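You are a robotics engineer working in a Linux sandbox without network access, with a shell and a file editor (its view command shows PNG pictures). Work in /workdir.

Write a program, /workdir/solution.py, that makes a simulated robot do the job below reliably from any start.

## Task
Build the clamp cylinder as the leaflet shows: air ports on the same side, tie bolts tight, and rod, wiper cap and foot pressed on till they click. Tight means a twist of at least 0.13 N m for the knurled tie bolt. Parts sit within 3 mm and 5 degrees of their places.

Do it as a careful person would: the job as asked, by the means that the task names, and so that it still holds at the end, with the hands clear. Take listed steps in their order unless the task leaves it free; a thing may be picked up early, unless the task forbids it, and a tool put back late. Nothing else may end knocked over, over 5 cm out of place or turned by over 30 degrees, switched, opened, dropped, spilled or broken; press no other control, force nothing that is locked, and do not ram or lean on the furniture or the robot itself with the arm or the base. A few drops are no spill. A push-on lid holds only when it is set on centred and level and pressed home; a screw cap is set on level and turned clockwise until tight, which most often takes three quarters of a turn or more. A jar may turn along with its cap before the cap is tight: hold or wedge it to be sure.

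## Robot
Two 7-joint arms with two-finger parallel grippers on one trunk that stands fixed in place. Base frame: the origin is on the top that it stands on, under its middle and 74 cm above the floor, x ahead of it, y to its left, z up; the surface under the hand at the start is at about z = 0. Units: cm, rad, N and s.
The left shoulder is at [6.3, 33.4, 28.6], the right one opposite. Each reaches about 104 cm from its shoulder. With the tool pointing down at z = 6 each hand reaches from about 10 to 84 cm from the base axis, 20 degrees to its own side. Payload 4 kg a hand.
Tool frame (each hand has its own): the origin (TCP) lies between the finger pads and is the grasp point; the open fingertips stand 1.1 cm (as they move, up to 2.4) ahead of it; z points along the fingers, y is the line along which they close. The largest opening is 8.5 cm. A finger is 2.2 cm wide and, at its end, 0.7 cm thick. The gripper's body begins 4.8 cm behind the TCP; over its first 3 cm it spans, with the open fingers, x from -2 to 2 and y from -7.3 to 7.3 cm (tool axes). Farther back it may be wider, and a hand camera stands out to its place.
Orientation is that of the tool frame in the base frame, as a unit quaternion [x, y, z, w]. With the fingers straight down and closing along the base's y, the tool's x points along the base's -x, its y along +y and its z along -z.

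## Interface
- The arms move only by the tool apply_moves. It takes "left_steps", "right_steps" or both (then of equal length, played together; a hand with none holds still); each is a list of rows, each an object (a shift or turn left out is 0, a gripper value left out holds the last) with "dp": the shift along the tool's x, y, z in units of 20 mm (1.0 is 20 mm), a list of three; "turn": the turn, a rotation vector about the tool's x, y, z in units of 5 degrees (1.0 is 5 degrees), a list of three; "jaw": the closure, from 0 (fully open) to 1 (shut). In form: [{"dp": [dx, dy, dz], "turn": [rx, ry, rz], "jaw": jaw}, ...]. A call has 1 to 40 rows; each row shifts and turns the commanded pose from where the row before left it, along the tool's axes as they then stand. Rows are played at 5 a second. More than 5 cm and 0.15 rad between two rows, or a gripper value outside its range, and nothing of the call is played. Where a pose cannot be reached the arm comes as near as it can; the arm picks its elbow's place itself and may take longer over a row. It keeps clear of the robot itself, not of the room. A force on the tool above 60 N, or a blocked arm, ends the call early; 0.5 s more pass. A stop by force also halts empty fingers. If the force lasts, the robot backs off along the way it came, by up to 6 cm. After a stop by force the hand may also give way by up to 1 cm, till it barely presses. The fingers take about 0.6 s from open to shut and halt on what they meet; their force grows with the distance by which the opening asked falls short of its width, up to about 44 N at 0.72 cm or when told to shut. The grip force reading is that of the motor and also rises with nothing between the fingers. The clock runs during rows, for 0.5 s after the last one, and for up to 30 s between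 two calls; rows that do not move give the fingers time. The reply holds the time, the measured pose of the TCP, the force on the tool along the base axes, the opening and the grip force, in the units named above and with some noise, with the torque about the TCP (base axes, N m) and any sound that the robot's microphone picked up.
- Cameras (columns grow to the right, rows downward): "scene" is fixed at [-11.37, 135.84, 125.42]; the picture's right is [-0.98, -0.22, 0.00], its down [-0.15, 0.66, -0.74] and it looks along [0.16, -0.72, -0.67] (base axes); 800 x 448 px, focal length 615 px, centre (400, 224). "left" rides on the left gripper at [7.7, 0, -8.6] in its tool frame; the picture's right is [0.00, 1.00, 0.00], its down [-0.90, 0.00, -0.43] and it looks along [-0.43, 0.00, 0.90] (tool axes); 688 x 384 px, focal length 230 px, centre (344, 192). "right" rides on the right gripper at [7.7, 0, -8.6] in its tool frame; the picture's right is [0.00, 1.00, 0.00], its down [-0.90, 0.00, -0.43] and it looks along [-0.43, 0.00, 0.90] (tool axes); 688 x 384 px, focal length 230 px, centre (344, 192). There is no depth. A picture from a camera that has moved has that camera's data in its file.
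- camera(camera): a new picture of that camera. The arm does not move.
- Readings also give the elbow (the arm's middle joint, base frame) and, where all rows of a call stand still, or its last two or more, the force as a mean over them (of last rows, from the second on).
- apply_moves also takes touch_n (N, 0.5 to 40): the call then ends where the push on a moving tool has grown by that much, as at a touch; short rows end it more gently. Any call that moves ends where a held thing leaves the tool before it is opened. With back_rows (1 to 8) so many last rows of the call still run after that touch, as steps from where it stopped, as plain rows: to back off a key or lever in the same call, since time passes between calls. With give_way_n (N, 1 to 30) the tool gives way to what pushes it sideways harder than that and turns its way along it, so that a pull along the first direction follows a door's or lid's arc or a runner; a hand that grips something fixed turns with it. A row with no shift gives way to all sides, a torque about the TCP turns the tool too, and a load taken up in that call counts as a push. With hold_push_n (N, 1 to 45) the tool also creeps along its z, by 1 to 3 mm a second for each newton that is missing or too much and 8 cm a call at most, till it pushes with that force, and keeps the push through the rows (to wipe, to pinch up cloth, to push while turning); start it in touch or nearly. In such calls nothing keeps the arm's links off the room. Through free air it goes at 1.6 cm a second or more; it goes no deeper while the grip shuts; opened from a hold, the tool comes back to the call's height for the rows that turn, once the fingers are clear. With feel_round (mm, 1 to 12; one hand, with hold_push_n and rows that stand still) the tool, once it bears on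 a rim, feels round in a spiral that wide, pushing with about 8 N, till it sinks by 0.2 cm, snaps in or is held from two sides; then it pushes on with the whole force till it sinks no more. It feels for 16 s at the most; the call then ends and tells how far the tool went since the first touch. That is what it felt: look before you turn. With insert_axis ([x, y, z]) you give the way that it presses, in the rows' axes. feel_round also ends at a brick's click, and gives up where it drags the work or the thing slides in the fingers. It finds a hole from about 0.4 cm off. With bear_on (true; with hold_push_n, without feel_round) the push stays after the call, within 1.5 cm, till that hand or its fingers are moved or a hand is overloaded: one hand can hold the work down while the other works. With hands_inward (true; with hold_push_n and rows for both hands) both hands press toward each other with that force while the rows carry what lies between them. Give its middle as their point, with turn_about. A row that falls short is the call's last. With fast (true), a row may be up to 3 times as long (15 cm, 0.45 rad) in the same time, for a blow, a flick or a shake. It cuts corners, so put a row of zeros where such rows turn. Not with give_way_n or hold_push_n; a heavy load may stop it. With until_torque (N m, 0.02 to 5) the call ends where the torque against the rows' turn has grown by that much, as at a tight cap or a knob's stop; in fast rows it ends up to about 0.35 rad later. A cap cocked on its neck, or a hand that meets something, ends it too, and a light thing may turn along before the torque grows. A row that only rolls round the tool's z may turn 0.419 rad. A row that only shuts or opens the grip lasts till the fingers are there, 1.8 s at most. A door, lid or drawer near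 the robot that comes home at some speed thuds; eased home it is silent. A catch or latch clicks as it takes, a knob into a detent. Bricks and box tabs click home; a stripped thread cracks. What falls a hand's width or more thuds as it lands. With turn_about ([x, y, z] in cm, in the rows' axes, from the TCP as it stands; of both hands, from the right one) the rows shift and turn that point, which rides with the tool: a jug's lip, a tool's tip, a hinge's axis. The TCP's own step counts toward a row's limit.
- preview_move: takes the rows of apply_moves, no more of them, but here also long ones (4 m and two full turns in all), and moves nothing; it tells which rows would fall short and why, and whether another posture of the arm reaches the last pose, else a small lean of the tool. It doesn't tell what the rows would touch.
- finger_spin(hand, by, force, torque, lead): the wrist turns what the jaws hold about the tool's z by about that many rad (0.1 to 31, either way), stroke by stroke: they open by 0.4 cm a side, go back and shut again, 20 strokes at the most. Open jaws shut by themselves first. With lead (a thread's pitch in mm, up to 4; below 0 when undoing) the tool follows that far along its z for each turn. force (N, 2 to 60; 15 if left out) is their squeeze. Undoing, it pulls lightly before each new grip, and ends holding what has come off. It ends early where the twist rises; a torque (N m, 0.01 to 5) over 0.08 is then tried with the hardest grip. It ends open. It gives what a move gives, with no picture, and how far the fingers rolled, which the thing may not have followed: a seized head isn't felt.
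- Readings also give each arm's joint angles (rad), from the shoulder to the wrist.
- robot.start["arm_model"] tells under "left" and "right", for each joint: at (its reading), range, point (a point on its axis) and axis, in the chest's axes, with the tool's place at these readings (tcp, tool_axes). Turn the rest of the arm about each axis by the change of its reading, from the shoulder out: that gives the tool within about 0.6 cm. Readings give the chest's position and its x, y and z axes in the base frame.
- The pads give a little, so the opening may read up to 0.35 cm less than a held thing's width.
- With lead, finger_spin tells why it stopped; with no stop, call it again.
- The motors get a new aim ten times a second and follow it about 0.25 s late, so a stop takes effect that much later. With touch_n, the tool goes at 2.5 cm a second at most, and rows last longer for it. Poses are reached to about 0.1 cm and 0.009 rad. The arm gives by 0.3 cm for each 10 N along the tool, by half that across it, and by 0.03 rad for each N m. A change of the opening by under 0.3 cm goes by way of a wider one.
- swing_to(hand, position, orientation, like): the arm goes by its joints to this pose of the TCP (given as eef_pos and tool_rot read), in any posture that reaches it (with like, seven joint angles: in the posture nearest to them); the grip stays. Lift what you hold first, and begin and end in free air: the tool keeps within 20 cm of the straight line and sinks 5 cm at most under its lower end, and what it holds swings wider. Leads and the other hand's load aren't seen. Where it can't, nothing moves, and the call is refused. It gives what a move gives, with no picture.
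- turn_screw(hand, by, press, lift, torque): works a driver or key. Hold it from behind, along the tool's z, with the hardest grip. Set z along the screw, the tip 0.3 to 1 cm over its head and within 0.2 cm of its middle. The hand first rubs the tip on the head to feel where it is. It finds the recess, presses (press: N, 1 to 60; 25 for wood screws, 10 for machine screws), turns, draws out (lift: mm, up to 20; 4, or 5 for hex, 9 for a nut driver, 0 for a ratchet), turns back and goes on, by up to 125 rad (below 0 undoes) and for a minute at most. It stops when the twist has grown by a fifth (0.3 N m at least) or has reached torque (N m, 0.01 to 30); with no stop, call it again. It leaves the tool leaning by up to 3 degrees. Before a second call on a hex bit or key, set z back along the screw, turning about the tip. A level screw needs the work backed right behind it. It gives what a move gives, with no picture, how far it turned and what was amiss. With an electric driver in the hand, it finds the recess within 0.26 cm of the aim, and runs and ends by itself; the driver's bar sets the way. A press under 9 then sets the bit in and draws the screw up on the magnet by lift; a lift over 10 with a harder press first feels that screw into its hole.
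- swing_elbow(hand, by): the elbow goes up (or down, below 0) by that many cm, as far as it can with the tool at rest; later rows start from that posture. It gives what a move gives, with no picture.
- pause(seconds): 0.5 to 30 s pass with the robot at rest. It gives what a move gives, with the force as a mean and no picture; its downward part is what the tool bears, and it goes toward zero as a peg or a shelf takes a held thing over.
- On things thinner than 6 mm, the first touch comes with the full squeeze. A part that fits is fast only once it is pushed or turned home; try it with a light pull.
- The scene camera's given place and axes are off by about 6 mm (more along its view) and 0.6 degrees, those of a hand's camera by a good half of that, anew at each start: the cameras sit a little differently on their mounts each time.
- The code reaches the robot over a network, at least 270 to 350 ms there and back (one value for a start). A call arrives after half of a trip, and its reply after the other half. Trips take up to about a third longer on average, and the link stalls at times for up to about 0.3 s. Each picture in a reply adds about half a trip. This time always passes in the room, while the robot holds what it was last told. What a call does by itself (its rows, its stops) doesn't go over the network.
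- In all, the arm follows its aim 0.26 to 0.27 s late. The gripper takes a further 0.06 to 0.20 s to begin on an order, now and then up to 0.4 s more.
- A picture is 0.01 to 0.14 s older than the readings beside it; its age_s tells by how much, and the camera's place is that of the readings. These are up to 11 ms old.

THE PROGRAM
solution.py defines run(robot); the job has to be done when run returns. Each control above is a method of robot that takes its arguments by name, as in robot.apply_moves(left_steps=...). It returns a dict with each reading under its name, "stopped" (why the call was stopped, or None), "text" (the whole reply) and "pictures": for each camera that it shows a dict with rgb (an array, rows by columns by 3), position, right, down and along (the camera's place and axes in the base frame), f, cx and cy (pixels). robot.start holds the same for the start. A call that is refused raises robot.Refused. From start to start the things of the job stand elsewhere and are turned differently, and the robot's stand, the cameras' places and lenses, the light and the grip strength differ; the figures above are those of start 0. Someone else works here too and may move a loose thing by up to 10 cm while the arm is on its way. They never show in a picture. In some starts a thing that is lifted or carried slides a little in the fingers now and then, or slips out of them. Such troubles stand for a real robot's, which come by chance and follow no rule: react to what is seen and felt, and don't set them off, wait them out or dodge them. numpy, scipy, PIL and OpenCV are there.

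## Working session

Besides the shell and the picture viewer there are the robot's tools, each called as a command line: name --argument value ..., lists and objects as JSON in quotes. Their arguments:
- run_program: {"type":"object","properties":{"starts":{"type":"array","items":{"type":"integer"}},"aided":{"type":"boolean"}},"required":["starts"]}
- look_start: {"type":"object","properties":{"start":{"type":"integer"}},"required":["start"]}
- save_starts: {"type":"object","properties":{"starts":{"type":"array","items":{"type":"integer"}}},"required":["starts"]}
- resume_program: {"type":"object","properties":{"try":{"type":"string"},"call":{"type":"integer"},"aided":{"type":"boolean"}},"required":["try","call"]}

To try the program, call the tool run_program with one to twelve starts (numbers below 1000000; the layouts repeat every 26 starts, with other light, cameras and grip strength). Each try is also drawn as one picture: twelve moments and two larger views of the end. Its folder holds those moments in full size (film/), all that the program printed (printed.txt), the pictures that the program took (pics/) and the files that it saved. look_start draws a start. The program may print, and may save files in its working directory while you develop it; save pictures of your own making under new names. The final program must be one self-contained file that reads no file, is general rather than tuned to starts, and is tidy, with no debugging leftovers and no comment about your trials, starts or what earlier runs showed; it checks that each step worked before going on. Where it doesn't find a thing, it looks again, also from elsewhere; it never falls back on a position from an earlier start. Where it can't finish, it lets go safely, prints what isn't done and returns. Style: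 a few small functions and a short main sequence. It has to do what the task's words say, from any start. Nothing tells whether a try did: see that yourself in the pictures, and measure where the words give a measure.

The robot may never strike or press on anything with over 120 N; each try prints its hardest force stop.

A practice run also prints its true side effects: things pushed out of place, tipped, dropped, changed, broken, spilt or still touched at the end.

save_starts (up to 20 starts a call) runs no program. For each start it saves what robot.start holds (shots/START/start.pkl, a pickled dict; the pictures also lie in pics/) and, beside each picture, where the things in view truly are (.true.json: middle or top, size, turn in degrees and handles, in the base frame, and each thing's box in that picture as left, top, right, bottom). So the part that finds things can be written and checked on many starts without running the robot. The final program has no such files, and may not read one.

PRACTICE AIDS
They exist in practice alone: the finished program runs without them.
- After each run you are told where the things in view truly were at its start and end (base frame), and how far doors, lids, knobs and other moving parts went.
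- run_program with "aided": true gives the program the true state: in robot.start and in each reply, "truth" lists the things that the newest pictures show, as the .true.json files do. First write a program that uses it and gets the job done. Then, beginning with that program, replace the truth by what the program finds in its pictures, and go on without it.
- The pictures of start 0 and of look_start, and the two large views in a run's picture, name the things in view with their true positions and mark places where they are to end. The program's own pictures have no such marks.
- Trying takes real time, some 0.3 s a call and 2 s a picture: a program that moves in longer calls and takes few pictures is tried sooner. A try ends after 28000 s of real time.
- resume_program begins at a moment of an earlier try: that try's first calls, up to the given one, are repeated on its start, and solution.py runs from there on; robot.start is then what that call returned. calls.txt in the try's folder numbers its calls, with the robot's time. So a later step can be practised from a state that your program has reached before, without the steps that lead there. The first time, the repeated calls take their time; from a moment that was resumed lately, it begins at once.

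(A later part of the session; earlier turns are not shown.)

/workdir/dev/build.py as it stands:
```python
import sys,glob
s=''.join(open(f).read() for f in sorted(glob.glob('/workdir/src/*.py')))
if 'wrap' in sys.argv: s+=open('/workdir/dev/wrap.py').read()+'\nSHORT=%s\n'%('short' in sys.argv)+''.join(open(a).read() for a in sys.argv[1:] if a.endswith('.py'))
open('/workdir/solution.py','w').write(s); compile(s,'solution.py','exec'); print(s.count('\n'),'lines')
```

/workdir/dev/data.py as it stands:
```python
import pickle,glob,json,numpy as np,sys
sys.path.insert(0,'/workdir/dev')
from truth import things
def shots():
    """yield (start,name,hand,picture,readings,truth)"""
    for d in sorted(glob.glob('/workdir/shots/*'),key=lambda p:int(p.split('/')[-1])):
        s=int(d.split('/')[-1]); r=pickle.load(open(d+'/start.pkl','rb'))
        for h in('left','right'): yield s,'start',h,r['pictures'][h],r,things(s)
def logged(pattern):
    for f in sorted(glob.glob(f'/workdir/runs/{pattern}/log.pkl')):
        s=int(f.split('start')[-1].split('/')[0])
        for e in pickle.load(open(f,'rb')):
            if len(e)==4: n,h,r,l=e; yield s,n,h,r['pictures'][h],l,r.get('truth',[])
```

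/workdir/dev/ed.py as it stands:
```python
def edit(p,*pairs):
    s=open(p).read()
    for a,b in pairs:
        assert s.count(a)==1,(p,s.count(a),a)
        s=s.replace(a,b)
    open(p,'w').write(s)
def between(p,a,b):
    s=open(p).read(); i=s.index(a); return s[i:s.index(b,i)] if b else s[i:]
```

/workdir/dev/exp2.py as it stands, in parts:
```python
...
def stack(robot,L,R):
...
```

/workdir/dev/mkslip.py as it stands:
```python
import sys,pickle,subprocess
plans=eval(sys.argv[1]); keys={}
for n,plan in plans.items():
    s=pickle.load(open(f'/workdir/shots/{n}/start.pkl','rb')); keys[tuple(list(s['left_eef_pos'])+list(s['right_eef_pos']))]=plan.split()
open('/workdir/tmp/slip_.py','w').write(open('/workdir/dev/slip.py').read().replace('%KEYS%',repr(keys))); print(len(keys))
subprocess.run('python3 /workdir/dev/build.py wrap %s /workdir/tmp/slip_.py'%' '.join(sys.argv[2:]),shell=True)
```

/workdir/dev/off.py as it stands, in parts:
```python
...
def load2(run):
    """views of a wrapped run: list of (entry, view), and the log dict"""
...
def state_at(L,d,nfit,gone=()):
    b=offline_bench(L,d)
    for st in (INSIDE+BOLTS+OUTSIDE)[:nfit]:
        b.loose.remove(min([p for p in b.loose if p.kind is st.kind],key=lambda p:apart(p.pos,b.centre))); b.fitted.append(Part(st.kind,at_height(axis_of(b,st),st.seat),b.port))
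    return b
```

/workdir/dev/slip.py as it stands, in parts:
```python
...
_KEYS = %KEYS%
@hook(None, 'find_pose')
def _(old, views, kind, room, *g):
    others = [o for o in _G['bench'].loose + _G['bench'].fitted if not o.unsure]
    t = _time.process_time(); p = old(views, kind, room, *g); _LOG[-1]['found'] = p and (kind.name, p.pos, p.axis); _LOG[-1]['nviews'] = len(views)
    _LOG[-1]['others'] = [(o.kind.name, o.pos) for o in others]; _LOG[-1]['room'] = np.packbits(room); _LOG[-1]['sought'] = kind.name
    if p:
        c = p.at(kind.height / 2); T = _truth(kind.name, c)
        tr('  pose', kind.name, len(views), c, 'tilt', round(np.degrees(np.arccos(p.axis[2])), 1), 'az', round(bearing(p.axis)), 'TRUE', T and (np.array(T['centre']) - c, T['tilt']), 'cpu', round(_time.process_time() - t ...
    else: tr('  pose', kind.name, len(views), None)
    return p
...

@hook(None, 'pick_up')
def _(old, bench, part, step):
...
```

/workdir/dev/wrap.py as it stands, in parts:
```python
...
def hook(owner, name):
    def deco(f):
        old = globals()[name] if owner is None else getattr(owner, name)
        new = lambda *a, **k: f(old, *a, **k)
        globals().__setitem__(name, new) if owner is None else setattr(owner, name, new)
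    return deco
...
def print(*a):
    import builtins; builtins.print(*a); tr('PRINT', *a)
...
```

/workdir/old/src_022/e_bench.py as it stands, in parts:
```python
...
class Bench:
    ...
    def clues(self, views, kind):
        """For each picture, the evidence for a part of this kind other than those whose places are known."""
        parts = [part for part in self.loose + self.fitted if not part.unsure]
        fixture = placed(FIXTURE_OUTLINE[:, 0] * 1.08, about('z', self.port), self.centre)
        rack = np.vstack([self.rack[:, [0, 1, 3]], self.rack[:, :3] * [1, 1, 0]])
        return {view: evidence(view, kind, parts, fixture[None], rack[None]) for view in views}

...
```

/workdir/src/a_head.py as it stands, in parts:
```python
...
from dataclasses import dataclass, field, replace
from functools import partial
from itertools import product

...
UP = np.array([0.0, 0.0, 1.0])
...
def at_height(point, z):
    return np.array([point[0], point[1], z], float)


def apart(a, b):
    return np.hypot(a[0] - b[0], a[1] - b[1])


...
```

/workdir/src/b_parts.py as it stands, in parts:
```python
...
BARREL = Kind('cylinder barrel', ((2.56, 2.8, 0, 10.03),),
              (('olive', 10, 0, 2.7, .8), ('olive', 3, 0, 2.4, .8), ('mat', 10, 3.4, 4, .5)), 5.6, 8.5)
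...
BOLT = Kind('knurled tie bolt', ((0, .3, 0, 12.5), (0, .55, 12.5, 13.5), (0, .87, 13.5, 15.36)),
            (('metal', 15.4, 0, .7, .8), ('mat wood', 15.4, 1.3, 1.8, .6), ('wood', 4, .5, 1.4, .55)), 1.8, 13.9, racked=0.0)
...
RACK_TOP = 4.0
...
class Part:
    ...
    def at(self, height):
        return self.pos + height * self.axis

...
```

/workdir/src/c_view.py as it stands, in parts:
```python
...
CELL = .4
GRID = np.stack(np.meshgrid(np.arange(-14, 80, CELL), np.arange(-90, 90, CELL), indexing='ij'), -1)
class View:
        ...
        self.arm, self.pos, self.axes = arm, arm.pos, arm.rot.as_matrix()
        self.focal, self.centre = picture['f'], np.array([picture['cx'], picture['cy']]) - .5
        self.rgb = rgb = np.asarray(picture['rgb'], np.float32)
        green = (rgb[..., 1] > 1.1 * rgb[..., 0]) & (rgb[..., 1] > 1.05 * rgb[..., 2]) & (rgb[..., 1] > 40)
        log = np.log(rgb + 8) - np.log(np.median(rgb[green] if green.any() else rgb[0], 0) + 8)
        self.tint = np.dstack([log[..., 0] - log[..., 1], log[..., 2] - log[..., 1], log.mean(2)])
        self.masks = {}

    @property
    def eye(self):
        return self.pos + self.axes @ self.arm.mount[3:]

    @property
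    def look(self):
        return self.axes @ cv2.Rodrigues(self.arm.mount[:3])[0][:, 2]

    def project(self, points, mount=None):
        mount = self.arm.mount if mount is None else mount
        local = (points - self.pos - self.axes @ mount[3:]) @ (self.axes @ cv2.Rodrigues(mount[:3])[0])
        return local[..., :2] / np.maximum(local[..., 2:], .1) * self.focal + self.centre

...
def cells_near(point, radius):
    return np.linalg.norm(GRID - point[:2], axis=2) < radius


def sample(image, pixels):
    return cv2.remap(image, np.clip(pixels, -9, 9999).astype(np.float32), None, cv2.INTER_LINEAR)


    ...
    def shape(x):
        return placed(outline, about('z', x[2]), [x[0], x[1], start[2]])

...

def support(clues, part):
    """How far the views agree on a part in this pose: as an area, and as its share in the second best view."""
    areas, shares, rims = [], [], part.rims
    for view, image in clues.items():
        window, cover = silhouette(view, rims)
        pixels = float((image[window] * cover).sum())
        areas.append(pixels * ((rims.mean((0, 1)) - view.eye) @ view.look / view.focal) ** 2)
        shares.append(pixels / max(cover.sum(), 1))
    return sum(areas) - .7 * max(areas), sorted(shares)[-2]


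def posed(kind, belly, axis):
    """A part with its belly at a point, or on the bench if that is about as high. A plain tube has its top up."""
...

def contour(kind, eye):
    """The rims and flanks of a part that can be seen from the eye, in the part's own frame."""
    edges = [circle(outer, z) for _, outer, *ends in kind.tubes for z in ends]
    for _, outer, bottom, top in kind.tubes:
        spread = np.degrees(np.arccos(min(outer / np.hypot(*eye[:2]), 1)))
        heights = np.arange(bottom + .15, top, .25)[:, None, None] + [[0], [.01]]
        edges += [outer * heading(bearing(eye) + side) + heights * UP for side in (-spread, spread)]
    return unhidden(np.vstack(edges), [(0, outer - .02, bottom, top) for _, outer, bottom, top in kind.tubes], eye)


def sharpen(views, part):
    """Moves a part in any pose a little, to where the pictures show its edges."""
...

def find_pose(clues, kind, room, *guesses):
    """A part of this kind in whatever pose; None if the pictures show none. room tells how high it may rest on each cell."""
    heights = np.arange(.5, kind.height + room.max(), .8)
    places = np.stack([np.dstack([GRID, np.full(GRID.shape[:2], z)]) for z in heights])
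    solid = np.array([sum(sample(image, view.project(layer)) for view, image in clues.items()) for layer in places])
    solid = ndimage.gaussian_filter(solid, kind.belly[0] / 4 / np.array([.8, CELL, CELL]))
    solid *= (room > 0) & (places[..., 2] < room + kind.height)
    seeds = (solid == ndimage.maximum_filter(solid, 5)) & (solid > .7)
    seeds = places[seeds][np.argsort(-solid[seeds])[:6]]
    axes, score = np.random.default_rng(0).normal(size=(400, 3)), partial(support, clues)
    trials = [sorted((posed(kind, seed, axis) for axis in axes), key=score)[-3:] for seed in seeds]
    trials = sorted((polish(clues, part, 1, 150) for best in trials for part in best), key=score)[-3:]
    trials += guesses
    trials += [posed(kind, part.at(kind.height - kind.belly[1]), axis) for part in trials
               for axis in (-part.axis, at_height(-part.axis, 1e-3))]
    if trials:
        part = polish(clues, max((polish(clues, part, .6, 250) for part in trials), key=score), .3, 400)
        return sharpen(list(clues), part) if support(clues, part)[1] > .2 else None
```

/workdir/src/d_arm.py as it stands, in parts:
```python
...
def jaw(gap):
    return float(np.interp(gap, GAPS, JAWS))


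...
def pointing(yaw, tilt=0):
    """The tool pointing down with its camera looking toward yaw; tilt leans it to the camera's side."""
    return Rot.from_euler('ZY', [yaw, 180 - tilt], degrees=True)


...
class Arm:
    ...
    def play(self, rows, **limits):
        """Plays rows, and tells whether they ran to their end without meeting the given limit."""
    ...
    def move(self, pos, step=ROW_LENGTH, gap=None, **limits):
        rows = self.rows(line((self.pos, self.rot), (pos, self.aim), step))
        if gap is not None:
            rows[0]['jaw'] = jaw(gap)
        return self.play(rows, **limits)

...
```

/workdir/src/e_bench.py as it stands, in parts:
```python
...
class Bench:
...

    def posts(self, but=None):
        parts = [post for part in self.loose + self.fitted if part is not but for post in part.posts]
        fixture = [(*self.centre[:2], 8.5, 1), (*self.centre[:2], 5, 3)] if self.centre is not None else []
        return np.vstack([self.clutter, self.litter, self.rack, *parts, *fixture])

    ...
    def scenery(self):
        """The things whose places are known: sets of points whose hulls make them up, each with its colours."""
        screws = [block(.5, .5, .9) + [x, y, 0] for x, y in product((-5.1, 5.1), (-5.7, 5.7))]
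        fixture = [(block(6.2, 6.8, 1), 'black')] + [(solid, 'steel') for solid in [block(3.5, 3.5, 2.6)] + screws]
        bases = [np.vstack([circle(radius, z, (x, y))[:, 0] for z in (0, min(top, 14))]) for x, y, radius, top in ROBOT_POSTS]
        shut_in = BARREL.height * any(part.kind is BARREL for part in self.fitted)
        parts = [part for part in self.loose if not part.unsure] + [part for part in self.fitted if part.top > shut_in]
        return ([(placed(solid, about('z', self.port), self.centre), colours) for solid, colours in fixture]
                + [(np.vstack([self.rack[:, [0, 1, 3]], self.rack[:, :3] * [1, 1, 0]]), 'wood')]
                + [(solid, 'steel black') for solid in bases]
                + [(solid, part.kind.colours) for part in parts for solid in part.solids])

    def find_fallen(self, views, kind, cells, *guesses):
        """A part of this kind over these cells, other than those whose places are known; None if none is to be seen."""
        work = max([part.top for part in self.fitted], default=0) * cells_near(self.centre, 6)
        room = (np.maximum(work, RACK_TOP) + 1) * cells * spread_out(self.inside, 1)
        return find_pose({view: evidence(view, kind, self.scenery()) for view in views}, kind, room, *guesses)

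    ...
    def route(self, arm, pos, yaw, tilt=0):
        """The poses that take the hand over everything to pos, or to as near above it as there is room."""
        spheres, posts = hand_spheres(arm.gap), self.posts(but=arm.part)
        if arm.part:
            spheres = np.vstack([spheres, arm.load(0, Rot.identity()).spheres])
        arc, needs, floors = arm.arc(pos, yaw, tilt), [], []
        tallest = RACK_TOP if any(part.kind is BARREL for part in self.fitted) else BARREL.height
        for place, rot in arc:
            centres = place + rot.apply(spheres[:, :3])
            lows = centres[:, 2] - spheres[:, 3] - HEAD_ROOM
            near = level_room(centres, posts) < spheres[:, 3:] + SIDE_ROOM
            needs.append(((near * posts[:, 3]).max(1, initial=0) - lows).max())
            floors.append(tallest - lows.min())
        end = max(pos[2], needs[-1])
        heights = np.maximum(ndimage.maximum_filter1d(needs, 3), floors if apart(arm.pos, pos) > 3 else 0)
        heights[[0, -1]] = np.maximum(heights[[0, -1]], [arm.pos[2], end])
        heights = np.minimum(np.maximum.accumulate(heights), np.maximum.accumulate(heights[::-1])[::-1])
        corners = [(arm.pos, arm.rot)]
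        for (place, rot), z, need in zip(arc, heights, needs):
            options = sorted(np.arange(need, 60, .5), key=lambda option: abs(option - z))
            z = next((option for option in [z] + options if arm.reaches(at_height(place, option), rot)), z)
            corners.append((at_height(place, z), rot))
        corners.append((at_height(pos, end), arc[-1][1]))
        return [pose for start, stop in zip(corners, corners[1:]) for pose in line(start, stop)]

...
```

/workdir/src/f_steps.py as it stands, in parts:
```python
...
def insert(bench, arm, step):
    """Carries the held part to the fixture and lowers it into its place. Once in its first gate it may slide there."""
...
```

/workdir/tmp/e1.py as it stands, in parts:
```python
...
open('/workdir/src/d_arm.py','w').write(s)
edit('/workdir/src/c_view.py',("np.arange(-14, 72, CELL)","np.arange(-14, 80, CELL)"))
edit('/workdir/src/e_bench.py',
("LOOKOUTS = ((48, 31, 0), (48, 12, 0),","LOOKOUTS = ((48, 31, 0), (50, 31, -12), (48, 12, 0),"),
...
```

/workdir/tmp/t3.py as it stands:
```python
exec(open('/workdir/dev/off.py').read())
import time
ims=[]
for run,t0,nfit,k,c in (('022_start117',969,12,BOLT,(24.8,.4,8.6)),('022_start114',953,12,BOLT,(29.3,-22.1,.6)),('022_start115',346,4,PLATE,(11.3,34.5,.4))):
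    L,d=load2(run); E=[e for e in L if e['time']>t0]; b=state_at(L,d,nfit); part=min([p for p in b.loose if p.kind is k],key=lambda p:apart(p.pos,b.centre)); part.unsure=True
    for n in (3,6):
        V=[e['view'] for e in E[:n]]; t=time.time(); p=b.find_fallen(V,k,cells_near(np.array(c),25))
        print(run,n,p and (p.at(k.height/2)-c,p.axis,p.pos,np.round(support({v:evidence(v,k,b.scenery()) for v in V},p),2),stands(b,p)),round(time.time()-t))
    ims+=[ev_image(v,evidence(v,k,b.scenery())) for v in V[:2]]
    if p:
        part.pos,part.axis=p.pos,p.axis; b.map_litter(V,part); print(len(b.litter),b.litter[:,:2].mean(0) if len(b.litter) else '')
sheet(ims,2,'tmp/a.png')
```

```bash
cd /workdir && python3 - <<'E'
import sys; sys.path.insert(0,'dev')
from ed import edit, between
p='src/c_view.py'
edit(p,('''    solid = np.array([sum(sample(image, view.project(layer)) for view, image in clues.items()) for layer in places])
''','''    solid = np.array([agreement([sample(image, view.project(layer)) for view, image in clues.items()]) for layer in places])
'''),
("(solid > .7)","(solid > .4)"),
("    return sum(areas) - .7 * max(areas), sorted(shares)[-2]","    return agreement(areas), sorted(shares)[-2]"),
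('''def support(''','''def agreement(votes):
    """The sum of what the views say, in which one view alone counts for little."""
    return np.sum(votes, 0) - .7 * np.max(votes, 0)


def support('''))
p='dev/slip.py'
s=open(p).read(); s=s[:s.index("@hook(None, 'pick_up')")].replace('np.packbits(room)','np.packbits(room > 0)')+'''def _inject(arm, late):
    start = arm.robot.start
    plan = min(_KEYS.items(), key=lambda kv: np.abs(np.array(kv[0]) - (start['left_eef_pos'] + start['right_eef_pos'])).sum())[1]
    name = next((n for n in plan if globals()[n.rstrip('!^')] is arm.part.kind), None)
    if name and name.endswith('^') == late:
        plan.remove(name); rng = np.random.default_rng(int(arm.readings['time'] * 10)); v = [*rng.normal(0, .15, 2).tolist(), 0]
        if name.endswith('!'): arm.aim = pointing(arm.yaw, arm.tilt - 45); arm.move(arm.pos)
        tr('INJECT', name, arm.bottom)
        arm.play([{'dp': v}, {'jaw': jaw(arm.width + .5), 'dp': v}, {} if late else {'dp': v}, {} if late else {'dp': v}, {'jaw': 1}, {}, {}, {}, {}])
@hook(None, 'pick_up')
def _(old, bench, part, step):
    arm = old(bench, part, step); _inject(arm, False); return arm
@hook(Bench, 'travel')
def _(old, s, arm, *a):
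    import sys
    old(s, arm, *a)
    if sys._getframe(2).f_code.co_name == 'insert': _inject(arm, True)
'''
open(p,'w').write(s)
E
export OMP_NUM_THREADS=1; python3 tmp/t3.py | cut -c1-170; cat dev/mock.py | head -50
```

```text
022_start117 3 None 8
022_start117 6 (array([0.43, 1.8 , 1.01]), array([-0.15, -0.11,  0.98]), array([26.41,  3.06,  2.07]), array([8.01, 0.29]), np.False_) 12
0 
022_start114 3 (array([ 0.01, -0.05,  0.08]), array([-0.61, -0.79,  0.05]), array([ 34.  , -16.08,   0.3 ]), array([27.95,  0.81]), np.False_) 8
022_start114 6 (array([-0.04, -0.03,  0.08]), array([-0.61, -0.79,  0.05]), array([ 33.98, -16.08,   0.3 ]), array([58.97,  0.77]), np.False_) 14
13 [ 27.29 -29.51]
022_start115 3 None 1
022_start115 6 (array([-0.08, -0.08,  0.39]), array([-0.1 ,  0.13,  0.99]), array([11.26, 34.37,  0.4 ]), array([25.28,  0.32]), np.False_) 12
35 [ 8.56 42.25]
"""kinematic mock to check planning on all layouts"""
exec(open('/workdir/dev/off.py').read())
import time
class Mock:
    class Refused(Exception): pass
    def __init__(s,n):
        s.start=pickle.load(open(f'/workdir/shots/{n}/start.pkl','rb')); s.r=dict(s.start); s.t=0; s.bad=[]
    def swing_elbow(s,**k): return dict(s.r)
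    def swing_to(s,hand,position,orientation,like): s.r[hand+'_eef_pos']=position; s.r[hand+'_tool_rot']=orientation; s.r[hand+'_joint angles']=like; return dict(s.r,stopped=None)
    def preview_move(s,**k): return {'text':'ok'}
    def apply_moves(s,**k):
        h='left' if 'left_steps' in k else 'right'; arm=[a for a in s.bench.arms if a.side==h][0]
        p=np.array(s.r[h+'_eef_pos']); R=Rot.from_quat(s.r[h+'_tool_rot']); st=None
        for row in k[h+'_steps']:
            dp=np.array(row.get('dp',[0,0,0]))*2; tu=np.radians(np.array(row.get('turn',[0,0,0]))*5)
            assert np.linalg.norm(dp)<=5 and (np.linalg.norm(tu)<=.15 or np.abs(tu[:2]).max()==0 and abs(tu[2])<=.419),(dp,tu)
            p=p+R.apply(dp); R=R*Rot.from_rotvec(tu); s.t+=.2
            if not 24.3<np.linalg.norm(arm.wrist(p,R))<72: s.bad.append((h,p.round(),round(np.linalg.norm(arm.wrist(p,R)))))
            if 'jaw' in row:
                g=np.interp(row['jaw'],JAWS[::-1],GAPS[::-1])
                near=[q for q in s.bench.loose if q is arm.part or apart(q.pos,p)<1.5 and p[2]<q.pos[2]+q.kind.height+2.5]
                s.r[h+'_finger_gap']=max([g]+[q.kind.width for q in near])
        s.t+=.85
        s.r[h+'_eef_pos']=p; s.r[h+'_tool_rot']=R.as_quat(); s.r['heard']='snap'; s.r['time']=s.t
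        yaw=bearing(R.apply([0,1,0]))-90; q=list(s.r[h+'_joint angles']); q[4]=0; q[6]=-arm.outward*np.radians(arm.winding(p,yaw)); s.r[h+'_joint angles']=q
        s.r[h+'_elbow']=arm.skeleton(p,R)[-1]; q[2]=0; s.low=min(getattr(s,'low',99),arm.leeway(s.r[h+'_elbow']))
        return dict(s.r,stopped='torque' if 'until_torque' in k or k.get('touch_n')==5 and row['dp'][2]<0 else None)
def fake_survey(b,n):
    T=things(n); F=fixture_truth(n); b.centre=F; b.port=180.; [setattr(a,'edges',(F[1]-65,F[1]+65,72)) for a in b.arms]
    K={k.name:k for k in KIT}
    for t in T:
        if t['name'] in K and K[t['name']] not in(BOLT,ROD):
            k=K[t['name']]; b.loose.append(Part(k,at_height(t['centre'],k.rest),t['yaw']-90))
    P=F+[6,-13.5,0]
    b.loose+=[Part(ROD,P+[0,-6.8,2.6])]+[Part(BOLT,P+[0,-12-4.8*i,0]) for i in range(4)]
    for k in b.missing(): b.loose.append(Part(k,F+[-5,-30-7*len(b.missing()),0]))
    b.inside=b.bare=b.open_mat=b.rack_middle=np.ones(GRID.shape[:2],bool)
    X,Y=GRID[...,0],GRID[...,1]
    cl=((X>47)&(abs(Y-F[1]-5)<21))|(Y<F[1]-68)|(X<-10); rows=np.arange(len(GRID))[:,None]
    depth=(rows-np.maximum.accumulate(rows*~cl))*CELL
    b.clutter=cell_posts(cl,np.minimum(2+2.5*depth,27)); b.rack=cell_posts((abs(X-P[0])<3)&(Y<P[1]+4)&(Y>P[1]-30),4.)
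if __name__=='__main__':
  _pick,_ins=pick_up,insert
  for n in map(int,sys.argv[1:]):
    m=Mock(n); out=[]
    def sv(b): m.bench=b; fake_survey(b,n)
    Bench.survey=sv; Arm.look=lambda s:None; locate=lambda *a:True; height_error=lambda *a:0; pin_down=lambda v,p:setattr(p,'port',180)
    def pick_up(b,part,step):
        a=_pick(b,part,step); g=grip_pose(part,a.yaw,a.tilt); c=crowding(np.vstack([b.posts(but=part),ROBOT_POSTS]),part.kind.width+1.6,g,a.rot)
        out.append(part.kind.name.split()[-1][:4]+':'+a.side[0].upper()+('/%d'%a.tilt if a.tilt>3 else '')+('(%.1f)'%c if c>1 else '')); return a
```

```bash
cd /workdir && cat > tmp/t4.py <<'E'
exec(open('/workdir/dev/off.py').read())
L,d=load2('022_start117'); E=[e for e in L if e['time']>969]; b=state_at(L,d,12); k=BOLT; c=np.array((24.8,.4,8.6))
min([p for p in b.loose if p.kind is k],key=lambda p:apart(p.pos,b.centre)).unsure=True
V=[e['view'] for e in E[:3]]
_p=polish
def polish(c,p,s,n):
    q=_p(c,p,s,n); print(n,p.belly,'->',q.belly,q.axis,np.round(support(c,q),2)); return q
f=b.find_fallen(V,k,cells_near(c,25))
E
python3 tmp/t4.py | awk 'NR%3==0 || NR>18' | cut -c1-120
```

```text
150 [23.6  1.2 16.5] -> [23.86  1.25 15.82] [-0.66 -0.22  0.72] [3.8  0.14]
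250 [23.79  1.28 15.79] -> [23.79  1.29 15.8 ] [-0.68 -0.18  0.71] [3.84 0.16]
250 [32.83  4.17  6.15] -> [32.51  3.36  6.99] [ 0.7   0.2  -0.68] [1.9  0.09]
250 [32.87  3.95  6.16] -> [32.52  5.43  7.74] [ 0.99  0.15 -0.06] [ 0.12 -0.  ]
```

```bash
cd /workdir && python3 - <<'E'
import sys; sys.path.insert(0,'dev')
from ed import edit, between
p='src/c_view.py'
edit(p,(between(p,'def polish(','def contour('),'''def intrusion(part, barrels):
    """How deep a part's axis runs through these standing barrels."""
    points = part.at(np.linspace(0, part.kind.height, 8)[:, None])
    return sum(((BARREL.radius + .3 - apart(points.T, barrel.pos)) * (points[:, 2] < barrel.top)).clip(0).sum() for barrel in barrels)


def polish(score, part, spread, rounds):
    """Improves a pose by trying ever smaller changes."""
    random, kind, best = np.random.default_rng(0), part.kind, score(part)
    for scale in np.geomspace(spread, .03, rounds):
        shift, swing = random.normal(0, scale, (2, 3)) * random.permutation([[1], [random.random() < .3]])
        trial = posed(kind, part.belly + shift, part.axis + 2 * swing / max(kind.height, 3))
        if (result := score(trial)) >= best:
            part, best = trial, result
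    return part


'''),
(between(p,'def find_pose(',None),'''def likely_places(clues, kind, room):
    """Where the views agree that a part's belly may be. For each cell, room is how high a part may rest there."""
    places = np.stack([np.dstack([GRID, np.full(GRID.shape[:2], z)]) for z in np.arange(.5, kind.height + room.max(), .8)])
    solid = np.array([agreement([sample(image, view.project(layer)) for view, image in clues.items()]) for layer in places])
    solid = ndimage.gaussian_filter(solid, kind.belly[0] / 4 / np.array([.8, CELL, CELL]))
    solid *= (room > 0) & (places[..., 2] < room + kind.height)
    peak = (solid == ndimage.maximum_filter(solid, 5)) & (solid > .4)
    return places[peak][np.argsort(-solid[peak])[:6]]


def find_pose(clues, kind, room, barrels, *guesses):
    """A part of this kind in whatever pose; None if the pictures show none."""
    def score(part):
        return support(clues, part)[0] - intrusion(part, barrels)

    axes, trials = np.random.default_rng(0).normal(size=(400, 3)), []
    for belly in likely_places(clues, kind, room):
        trials += sorted((posed(kind, belly, axis) for axis in axes), key=score)[-3:] + [posed(kind, belly, UP)]
    trials = sorted((polish(score, part, 1, 150) for part in trials), key=score)[-3:] + list(guesses)
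    trials += [posed(kind, part.at(kind.height - kind.belly[1]), axis) for part in trials
               for axis in (-part.axis, at_height(-part.axis, 1e-3))]
    if trials:
        part = polish(score, max((polish(score, part, .6, 250) for part in trials), key=score), .3, 400)
        return sharpen(list(clues), part) if support(clues, part)[1] > .2 else None
'''))
edit('src/e_bench.py',("kind, room, *guesses)\n\n    def map_litter","kind, room, self.barrels, *guesses)\n\n    def map_litter"),
("shut_in = BARREL.height * any(part.kind is BARREL for part in self.fitted)","shut_in = BARREL.height * len(self.barrels)"),
("tallest = RACK_TOP if any(part.kind is BARREL for part in self.fitted) else BARREL.height","tallest = RACK_TOP if self.barrels else BARREL.height"),
('''    def posts(self, but=None):''','''    @property
    def barrels(self):
        return [part for part in self.fitted if part.kind is BARREL]

    def posts(self, but=None):'''))
edit('src/a_head.py',("from functools import partial\n",""))
E
grep -n partial src/*.py; export OMP_NUM_THREADS=1; python3 tmp/t3.py | cut -c1-170; python3 dev/mock.py 3 20 2>&1 | tail -5 | cut -c1-300
```

```text
022_start117 3 (array([-0.76,  0.4 ,  0.93]), array([0.01, 0.08, 1.  ]), array([23.94,  0.18,  1.88]), array([4.29, 0.31]), np.False_) 7
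022_start117 6 (array([-1.68,  3.23,  1.27]), array([ 0.13, -0.31,  0.94]), array([22.09,  5.98,  2.63]), array([7.75, 0.24]), np.False_) 11
0 
022_start114 3 (array([ 0.01, -0.05,  0.08]), array([-0.61, -0.79,  0.05]), array([ 34.  , -16.08,   0.3 ]), array([27.95,  0.81]), np.False_) 10
022_start114 6 (array([-0.04, -0.03,  0.08]), array([-0.61, -0.79,  0.05]), array([ 33.98, -16.08,   0.3 ]), array([58.97,  0.77]), np.False_) 18
13 [ 27.29 -29.51]
022_start115 3 None 1
022_start115 6 (array([-0.08, -0.07,  0.39]), array([-0.09,  0.13,  0.99]), array([11.25, 34.37,  0.4 ]), array([25.28,  0.32]), np.False_) 8
35 [ 8.56 42.25]
done
3 1056 cpu 12 pist:R(102.4) seal:L/25 ring:L/31 rod:L(1.1) bush:L(3.8) bolt:R(1.5) bolt:R(1.5) 0 20
done
20 1089 cpu 15 pist:R(102.2) rod:R(2.4) buff:L/37(307.5) cap:L/9 bolt:R(1.5) bolt:R(1.5) cap:R/18 foot:R(22.8) 0 21
```

```bash
cd /workdir && python3 - <<'E'
import sys; sys.path.insert(0,'dev')
from ed import edit
edit('dev/slip.py',("def _(old, views, kind, room, *g):","def _(old, views, kind, room, *g):"))
E
python3 dev/mkslip.py "{20:'BOLT^ BOLT^ BOLT^ BUSH^', 23:'SEAL^ BARREL^ BOLT^ BOLT^', 25:'PLATE^ BOLT^ BOLT^ FOOT^', 3:'ROD^ BOLT^ WIPER^'}" short
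```

```text
1853 lines
4
```

run_program --starts '[20,23,25,3]' --aided true

```text
start 20: the program ran to its end; ended at 2901 s after 1517 calls; force stops 0; side effects: none; picture: runs/023_start20/film.png
truly, at the start (base frame, cm): yellow buffer middle [16.3, 16.3, 0.5], turned 68.0 degrees; yellow buffer middle [51.2, 26.5, 0.5], turned -57.0 degrees; piston middle [37.0, -8.5, 4.8], turned -90.0 degrees; blue piston seal middle [40.2, 11.9, 0.4], turned -127.0 degrees; black guide ring middle [18.3, 24.0, 0.4], turned 40.0 degrees; piston plate middle [36.3, 33.3, 0.4], turned 61.0 degrees; cylinder barrel middle [30.9, 21.2, 5.0], turned 38.0 degrees; front end cap middle [25.4, 37.9, 2.0], turned -96.0 degrees; bronze bush middle [25.4, -18.2, 1.6], turned -131.0 degrees; dust boot middle [48.4, -26.7, 1.0], turned 43.0 degrees; piston rod middle [37.0, -15.3, 10.2], turned -90.0 degrees; red wiper cap middle [23.7, -36.1, 1.0], turned 2.0 degrees; clamp foot middle [41.9, -34.3, 1.4], turned -97.0 degrees; knurled tie bolt middle [37.0, -20.5, 7.7], turned -90.0 degrees; knurled tie bolt middle [37.0, -25.3, 7.7], turned -90.0 degrees; knurled tie bolt middle [37.0, -30.1, 7.7], turned -90.0 degrees
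truly, at the end (base frame, cm): cylinder barrel middle [31.0, 5.0, 7.6], turned 26.0 degrees; front end cap middle [30.4, 4.9, 14.2], turned -89.0 degrees; bronze bush middle [31.0, 5.0, 15.3], turned -121.0 degrees; dust boot middle [31.0, 5.0, 18.3], turned 142.0 degrees; piston rod middle [31.0, 5.0, 13.1], turned -49.0 degrees; red wiper cap middle [31.0, 4.9, 16.4], turned 122.0 degrees; clamp foot middle [31.0, 5.0, 20.9], turned -30.0 degrees; knurled tie bolt middle [33.8, 7.8, 9.9], turned -49.0 degrees; knurled tie bolt middle [37.0, -25.3, 7.7], turned -89.0 degrees; knurled tie bolt middle [37.0, -30.1, 7.7], turned -90.0 degrees; knurled tie bolt middle [37.0, -34.9, 7.7], turned -90.0 degrees
the bronze bush slipped out of the fingers
the knurled tie bolt slipped out of the fingers
the knurled tie bolt was missed by the fingers
the knurled tie bolt slipped out of the fingers
the knurled tie bolt slipped out of the fingers
done

start 23: the program ran to its end; ended at 1314 s after 738 calls; force stops 0; side effects: none; picture: runs/023_start23/film.png
truly, at the start (base frame, cm): yellow buffer middle [24.7, -2.0, 0.5], turned -130.0 degrees; yellow buffer middle [18.1, 31.1, 0.5], turned -179.0 degrees; piston middle [37.0, -3.5, 4.8], turned -90.0 degrees; blue piston seal middle [38.3, 24.1, 0.4], turned -172.0 degrees; black guide ring middle [30.5, 34.0, 0.4], turned -171.0 degrees; piston plate middle [24.8, 42.6, 0.4], turned 164.0 degrees; cylinder barrel middle [22.4, 21.4, 5.0], turned -37.0 degrees; front end cap middle [42.2, 51.4, 2.0], turned -148.0 degrees; bronze bush middle [15.0, -14.2, 1.6], turned 5.0 degrees; dust boot middle [44.8, -10.0, 1.0], turned -67.0 degrees; piston rod middle [37.0, -10.3, 10.2], turned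 -90.0 degrees; red wiper cap middle [28.3, -32.1, 1.0], turned -161.0 degrees; clamp foot middle [26.5, -14.2, 1.4], turned -96.0 degrees; knurled tie bolt middle [37.0, -15.5, 7.7], turned -90.0 degrees; knurled tie bolt middle [37.0, -20.3, 7.7], turned -90.0 degrees; knurled tie bolt middle [37.0, -25.1, 7.7], turned -90.0 degrees
truly, at the end (base frame, cm): cylinder barrel middle [31.0, 10.0, 7.6], turned -6.0 degrees; front end cap middle [30.4, 10.0, 14.2], turned -89.0 degrees; bronze bush middle [31.0, 10.0, 15.3], turned 11.0 degrees; dust boot middle [31.0, 10.0, 18.3], turned -68.0 degrees; piston rod middle [31.0, 10.0, 13.1], turned -100.0 degrees; red wiper cap middle [31.0, 10.0, 16.4], turned -131.0 degrees; clamp foot middle [31.0, 10.0, 20.9], turned -95.0 degrees; knurled tie bolt middle [33.8, 12.8, 9.9], turned 134.0 degrees; knurled tie bolt middle [37.0, -20.3, 7.7], turned -90.0 degrees; knurled tie bolt middle [37.0, -25.1, 7.7], turned -90.0 degrees; knurled tie bolt middle [37.0, -29.9, 7.7], turned -90.0 degrees
the blue piston seal slipped out of the fingers
the cylinder barrel slipped out of the fingers
the knurled tie bolt slipped out of the fingers
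done

start 25: the program ran to its end; ended at 845 s after 583 calls; force stops 0; side effects: none; picture: runs/023_start25/film.png
truly, at the start (base frame, cm): yellow buffer middle [53.9, 36.2, 0.5], turned -170.0 degrees; yellow buffer middle [20.3, 15.8, 0.5], turned -62.0 degrees; piston middle [37.0, -13.5, 4.8], turned -90.0 degrees; blue piston seal middle [39.1, 9.8, 0.4], turned -57.0 degrees; black guide ring middle [22.3, 28.1, 0.4], turned -79.0 degrees; piston plate middle [32.9, 39.8, 0.4], turned 174.0 degrees; cylinder barrel middle [28.8, 13.1, 5.0], turned 164.0 degrees; front end cap middle [31.6, 30.1, 2.0], turned 169.0 degrees; bronze bush middle [14.7, -34.0, 1.6], turned 89.0 degrees; dust boot middle [17.6, -6.5, 1.0], turned -30.0 degrees; piston rod middle [37.0, -20.3, 10.2], turned -90.0 degrees; red wiper cap middle [49.6, -29.3, 1.0], turned 24.0 degrees; clamp foot middle [24.3, -28.3, 1.4], turned -72.0 degrees; knurled tie bolt middle [37.0, -25.5, 7.7], turned -90.0 degrees; knurled tie bolt middle [37.0, -30.3, 7.7], turned -90.0 degrees; knurled tie bolt middle [37.0, -35.1, 7.7], turned -90.0 degrees
truly, at the end (base frame, cm): yellow buffer middle [53.9, 36.2, 0.5], turned -170.0 degrees; piston middle [31.0, 0.0, 4.4], turned -102.0 degrees; blue piston seal middle [31.0, 0.0, 4.8], turned -57.0 degrees; black guide ring middle [31.0, 0.0, 5.6], turned -110.0 degrees; piston plate middle [30.8, -0.3, 6.9], turned 94.0 degrees; cylinder barrel middle [28.8, 13.1, 5.0], turned 164.0 degrees; front end cap middle [31.6, 30.1, 2.0], turned 169.0 degrees; bronze bush middle [14.7, -34.0, 1.6], turned 89.0 degrees; dust boot middle [17.6, -6.5, 1.0], turned -30.0 degrees; piston rod middle [37.0, -20.3, 10.2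], turned -90.0 degrees; red wiper cap middle [49.6, -29.3, 1.0], turned 24.0 degrees; clamp foot middle [24.3, -28.3, 1.4], turned -72.0 degrees; knurled tie bolt middle [37.0, -25.5, 7.7], turned -90.0 degrees; knurled tie bolt middle [37.0, -30.3, 7.7], turned -90.0 degrees; knurled tie bolt middle [37.0, -35.1, 7.7], turned -90.0 degrees; knurled tie bolt middle [37.0, -39.9, 7.7], turned -90.0 degrees
the piston plate slipped out of the fingers
the left hand could not get where it should
the piston plate is not to be seen
stopped, as the piston plate was not found; not done: fit the piston plate, fit the piston rod, fit the yellow buffer, fit the cylinder barrel, fit the front end cap, fit the bronze bush, fit the knurled tie bolt, tighten the tie bolts, fit the red wiper cap, fit the dust boot, fit the clamp foot

start 3: the program ran to its end; ended at 903 s after 514 calls; force stops 1, the hardest at 80 N; side effects: cy rod is still touched; picture: runs/023_start3/film.png
truly, at the start (base frame, cm): yellow buffer middle [20.7, 20.0, 0.5], turned -145.0 degrees; yellow buffer middle [25.4, -8.7, 0.5], turned 115.0 degrees; piston middle [37.0, -3.5, 4.8], turned -90.0 degrees; blue piston seal middle [21.5, 32.7, 0.4], turned -129.0 degrees; black guide ring middle [13.1, 42.2, 0.4], turned 52.0 degrees; piston plate middle [27.4, 60.7, 0.4], turned 12.0 degrees; cylinder barrel middle [40.0, 30.9, 5.0], turned -55.0 degrees; front end cap middle [39.5, 42.5, 2.0], turned 178.0 degrees; bronze bush middle [27.5, 0.3, 1.6], turned -54.0 degrees; dust boot middle [15.7, 7.5, 1.0], turned 38.0 degrees; piston rod middle [37.0, -10.3, 10.2], turned -90.0 degrees; red wiper cap middle [17.0, -22.5, 1.0], turned 59.0 degrees; clamp foot middle [17.9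, -6.1, 1.4], turned 122.0 degrees; knurled tie bolt middle [37.0, -15.5, 7.7], turned -90.0 degrees; knurled tie bolt middle [37.0, -20.3, 7.7], turned -90.0 degrees; knurled tie bolt middle [37.0, -25.1, 7.7], turned -90.0 degrees
truly, at the end (base frame, cm): yellow buffer middle [30.9, 10.1, 3.1], turned -141.0 degrees; yellow buffer middle [25.4, -8.7, 0.5], turned 115.0 degrees; piston middle [51.6, 9.0, 24.9], turned -40.0 degrees; blue piston seal middle [51.5, 8.9, 25.3], turned -133.0 degrees; black guide ring middle [51.2, 8.7, 26.0], turned 45.0 degrees; piston plate middle [51.0, 8.5, 26.7], turned 3.0 degrees; cylinder barrel middle [40.0, 30.9, 5.0], turned -55.0 degrees; front end cap middle [39.5, 42.5, 2.0], turned 178.0 degrees; bronze bush middle [27.5, 0.3, 1.6], turned -54.0 degrees; dust boot middle [15.7, 7.5, 1.0], turned 38.0 degrees; piston rod middle [49.0, 6.9, 32.9], turned -47.0 degrees; red wiper cap middle [17.0, -22.5, 1.0], turned 59.0 degrees; clamp foot middle [17.9, -6.1, 1.4], turned 122.0 degrees; knurled tie bolt middle [37.0, -15.5, 7.7], turned -90.0 degrees; knurled tie bolt middle [37.0, -20.3, 7.7], turned -90.0 degrees; knurled tie bolt middle [37.0, -25.1, 7.7], turned -90.0 degrees
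the black guide ring would not go in
the piston rod would not go in
line 1711, in <lambda>
    new = lambda *a, **k: f(old, *a, **k)
                          ~^^^^^^^^^^^^^^
  File "solution.py", line 1726, in _
    try: return old(s, rows, **k)
                ~~~^^^^^^^^^^^^^^
  File "solution.py", line 729, in play
    reply = self.robot.apply_moves(**{self.side + '_steps': rows[first:first + 40]}, **limits)
    return self._answer()
           ~~~~~~~~~~~~^^
Refused: row 1 steps farther than a row can; nothing moved
```

```bash
cd /workdir && wc -l src/*.py && ls runs | tail -20
```

```text
   53 src/a_head.py
  138 src/b_parts.py
  397 src/c_view.py
  219 src/d_arm.py
  260 src/e_bench.py
  534 src/f_steps.py
   92 src/g_main.py
 1693 total
018_start21
018_start24
019_start12
019_start15
019_start18
019_start7
020_start10
020_start2
020_start7
020_start8
021_start26
021_start4
022_start114
022_start115
022_start117
022_start118
023_start20
023_start23
023_start25
023_start3
```

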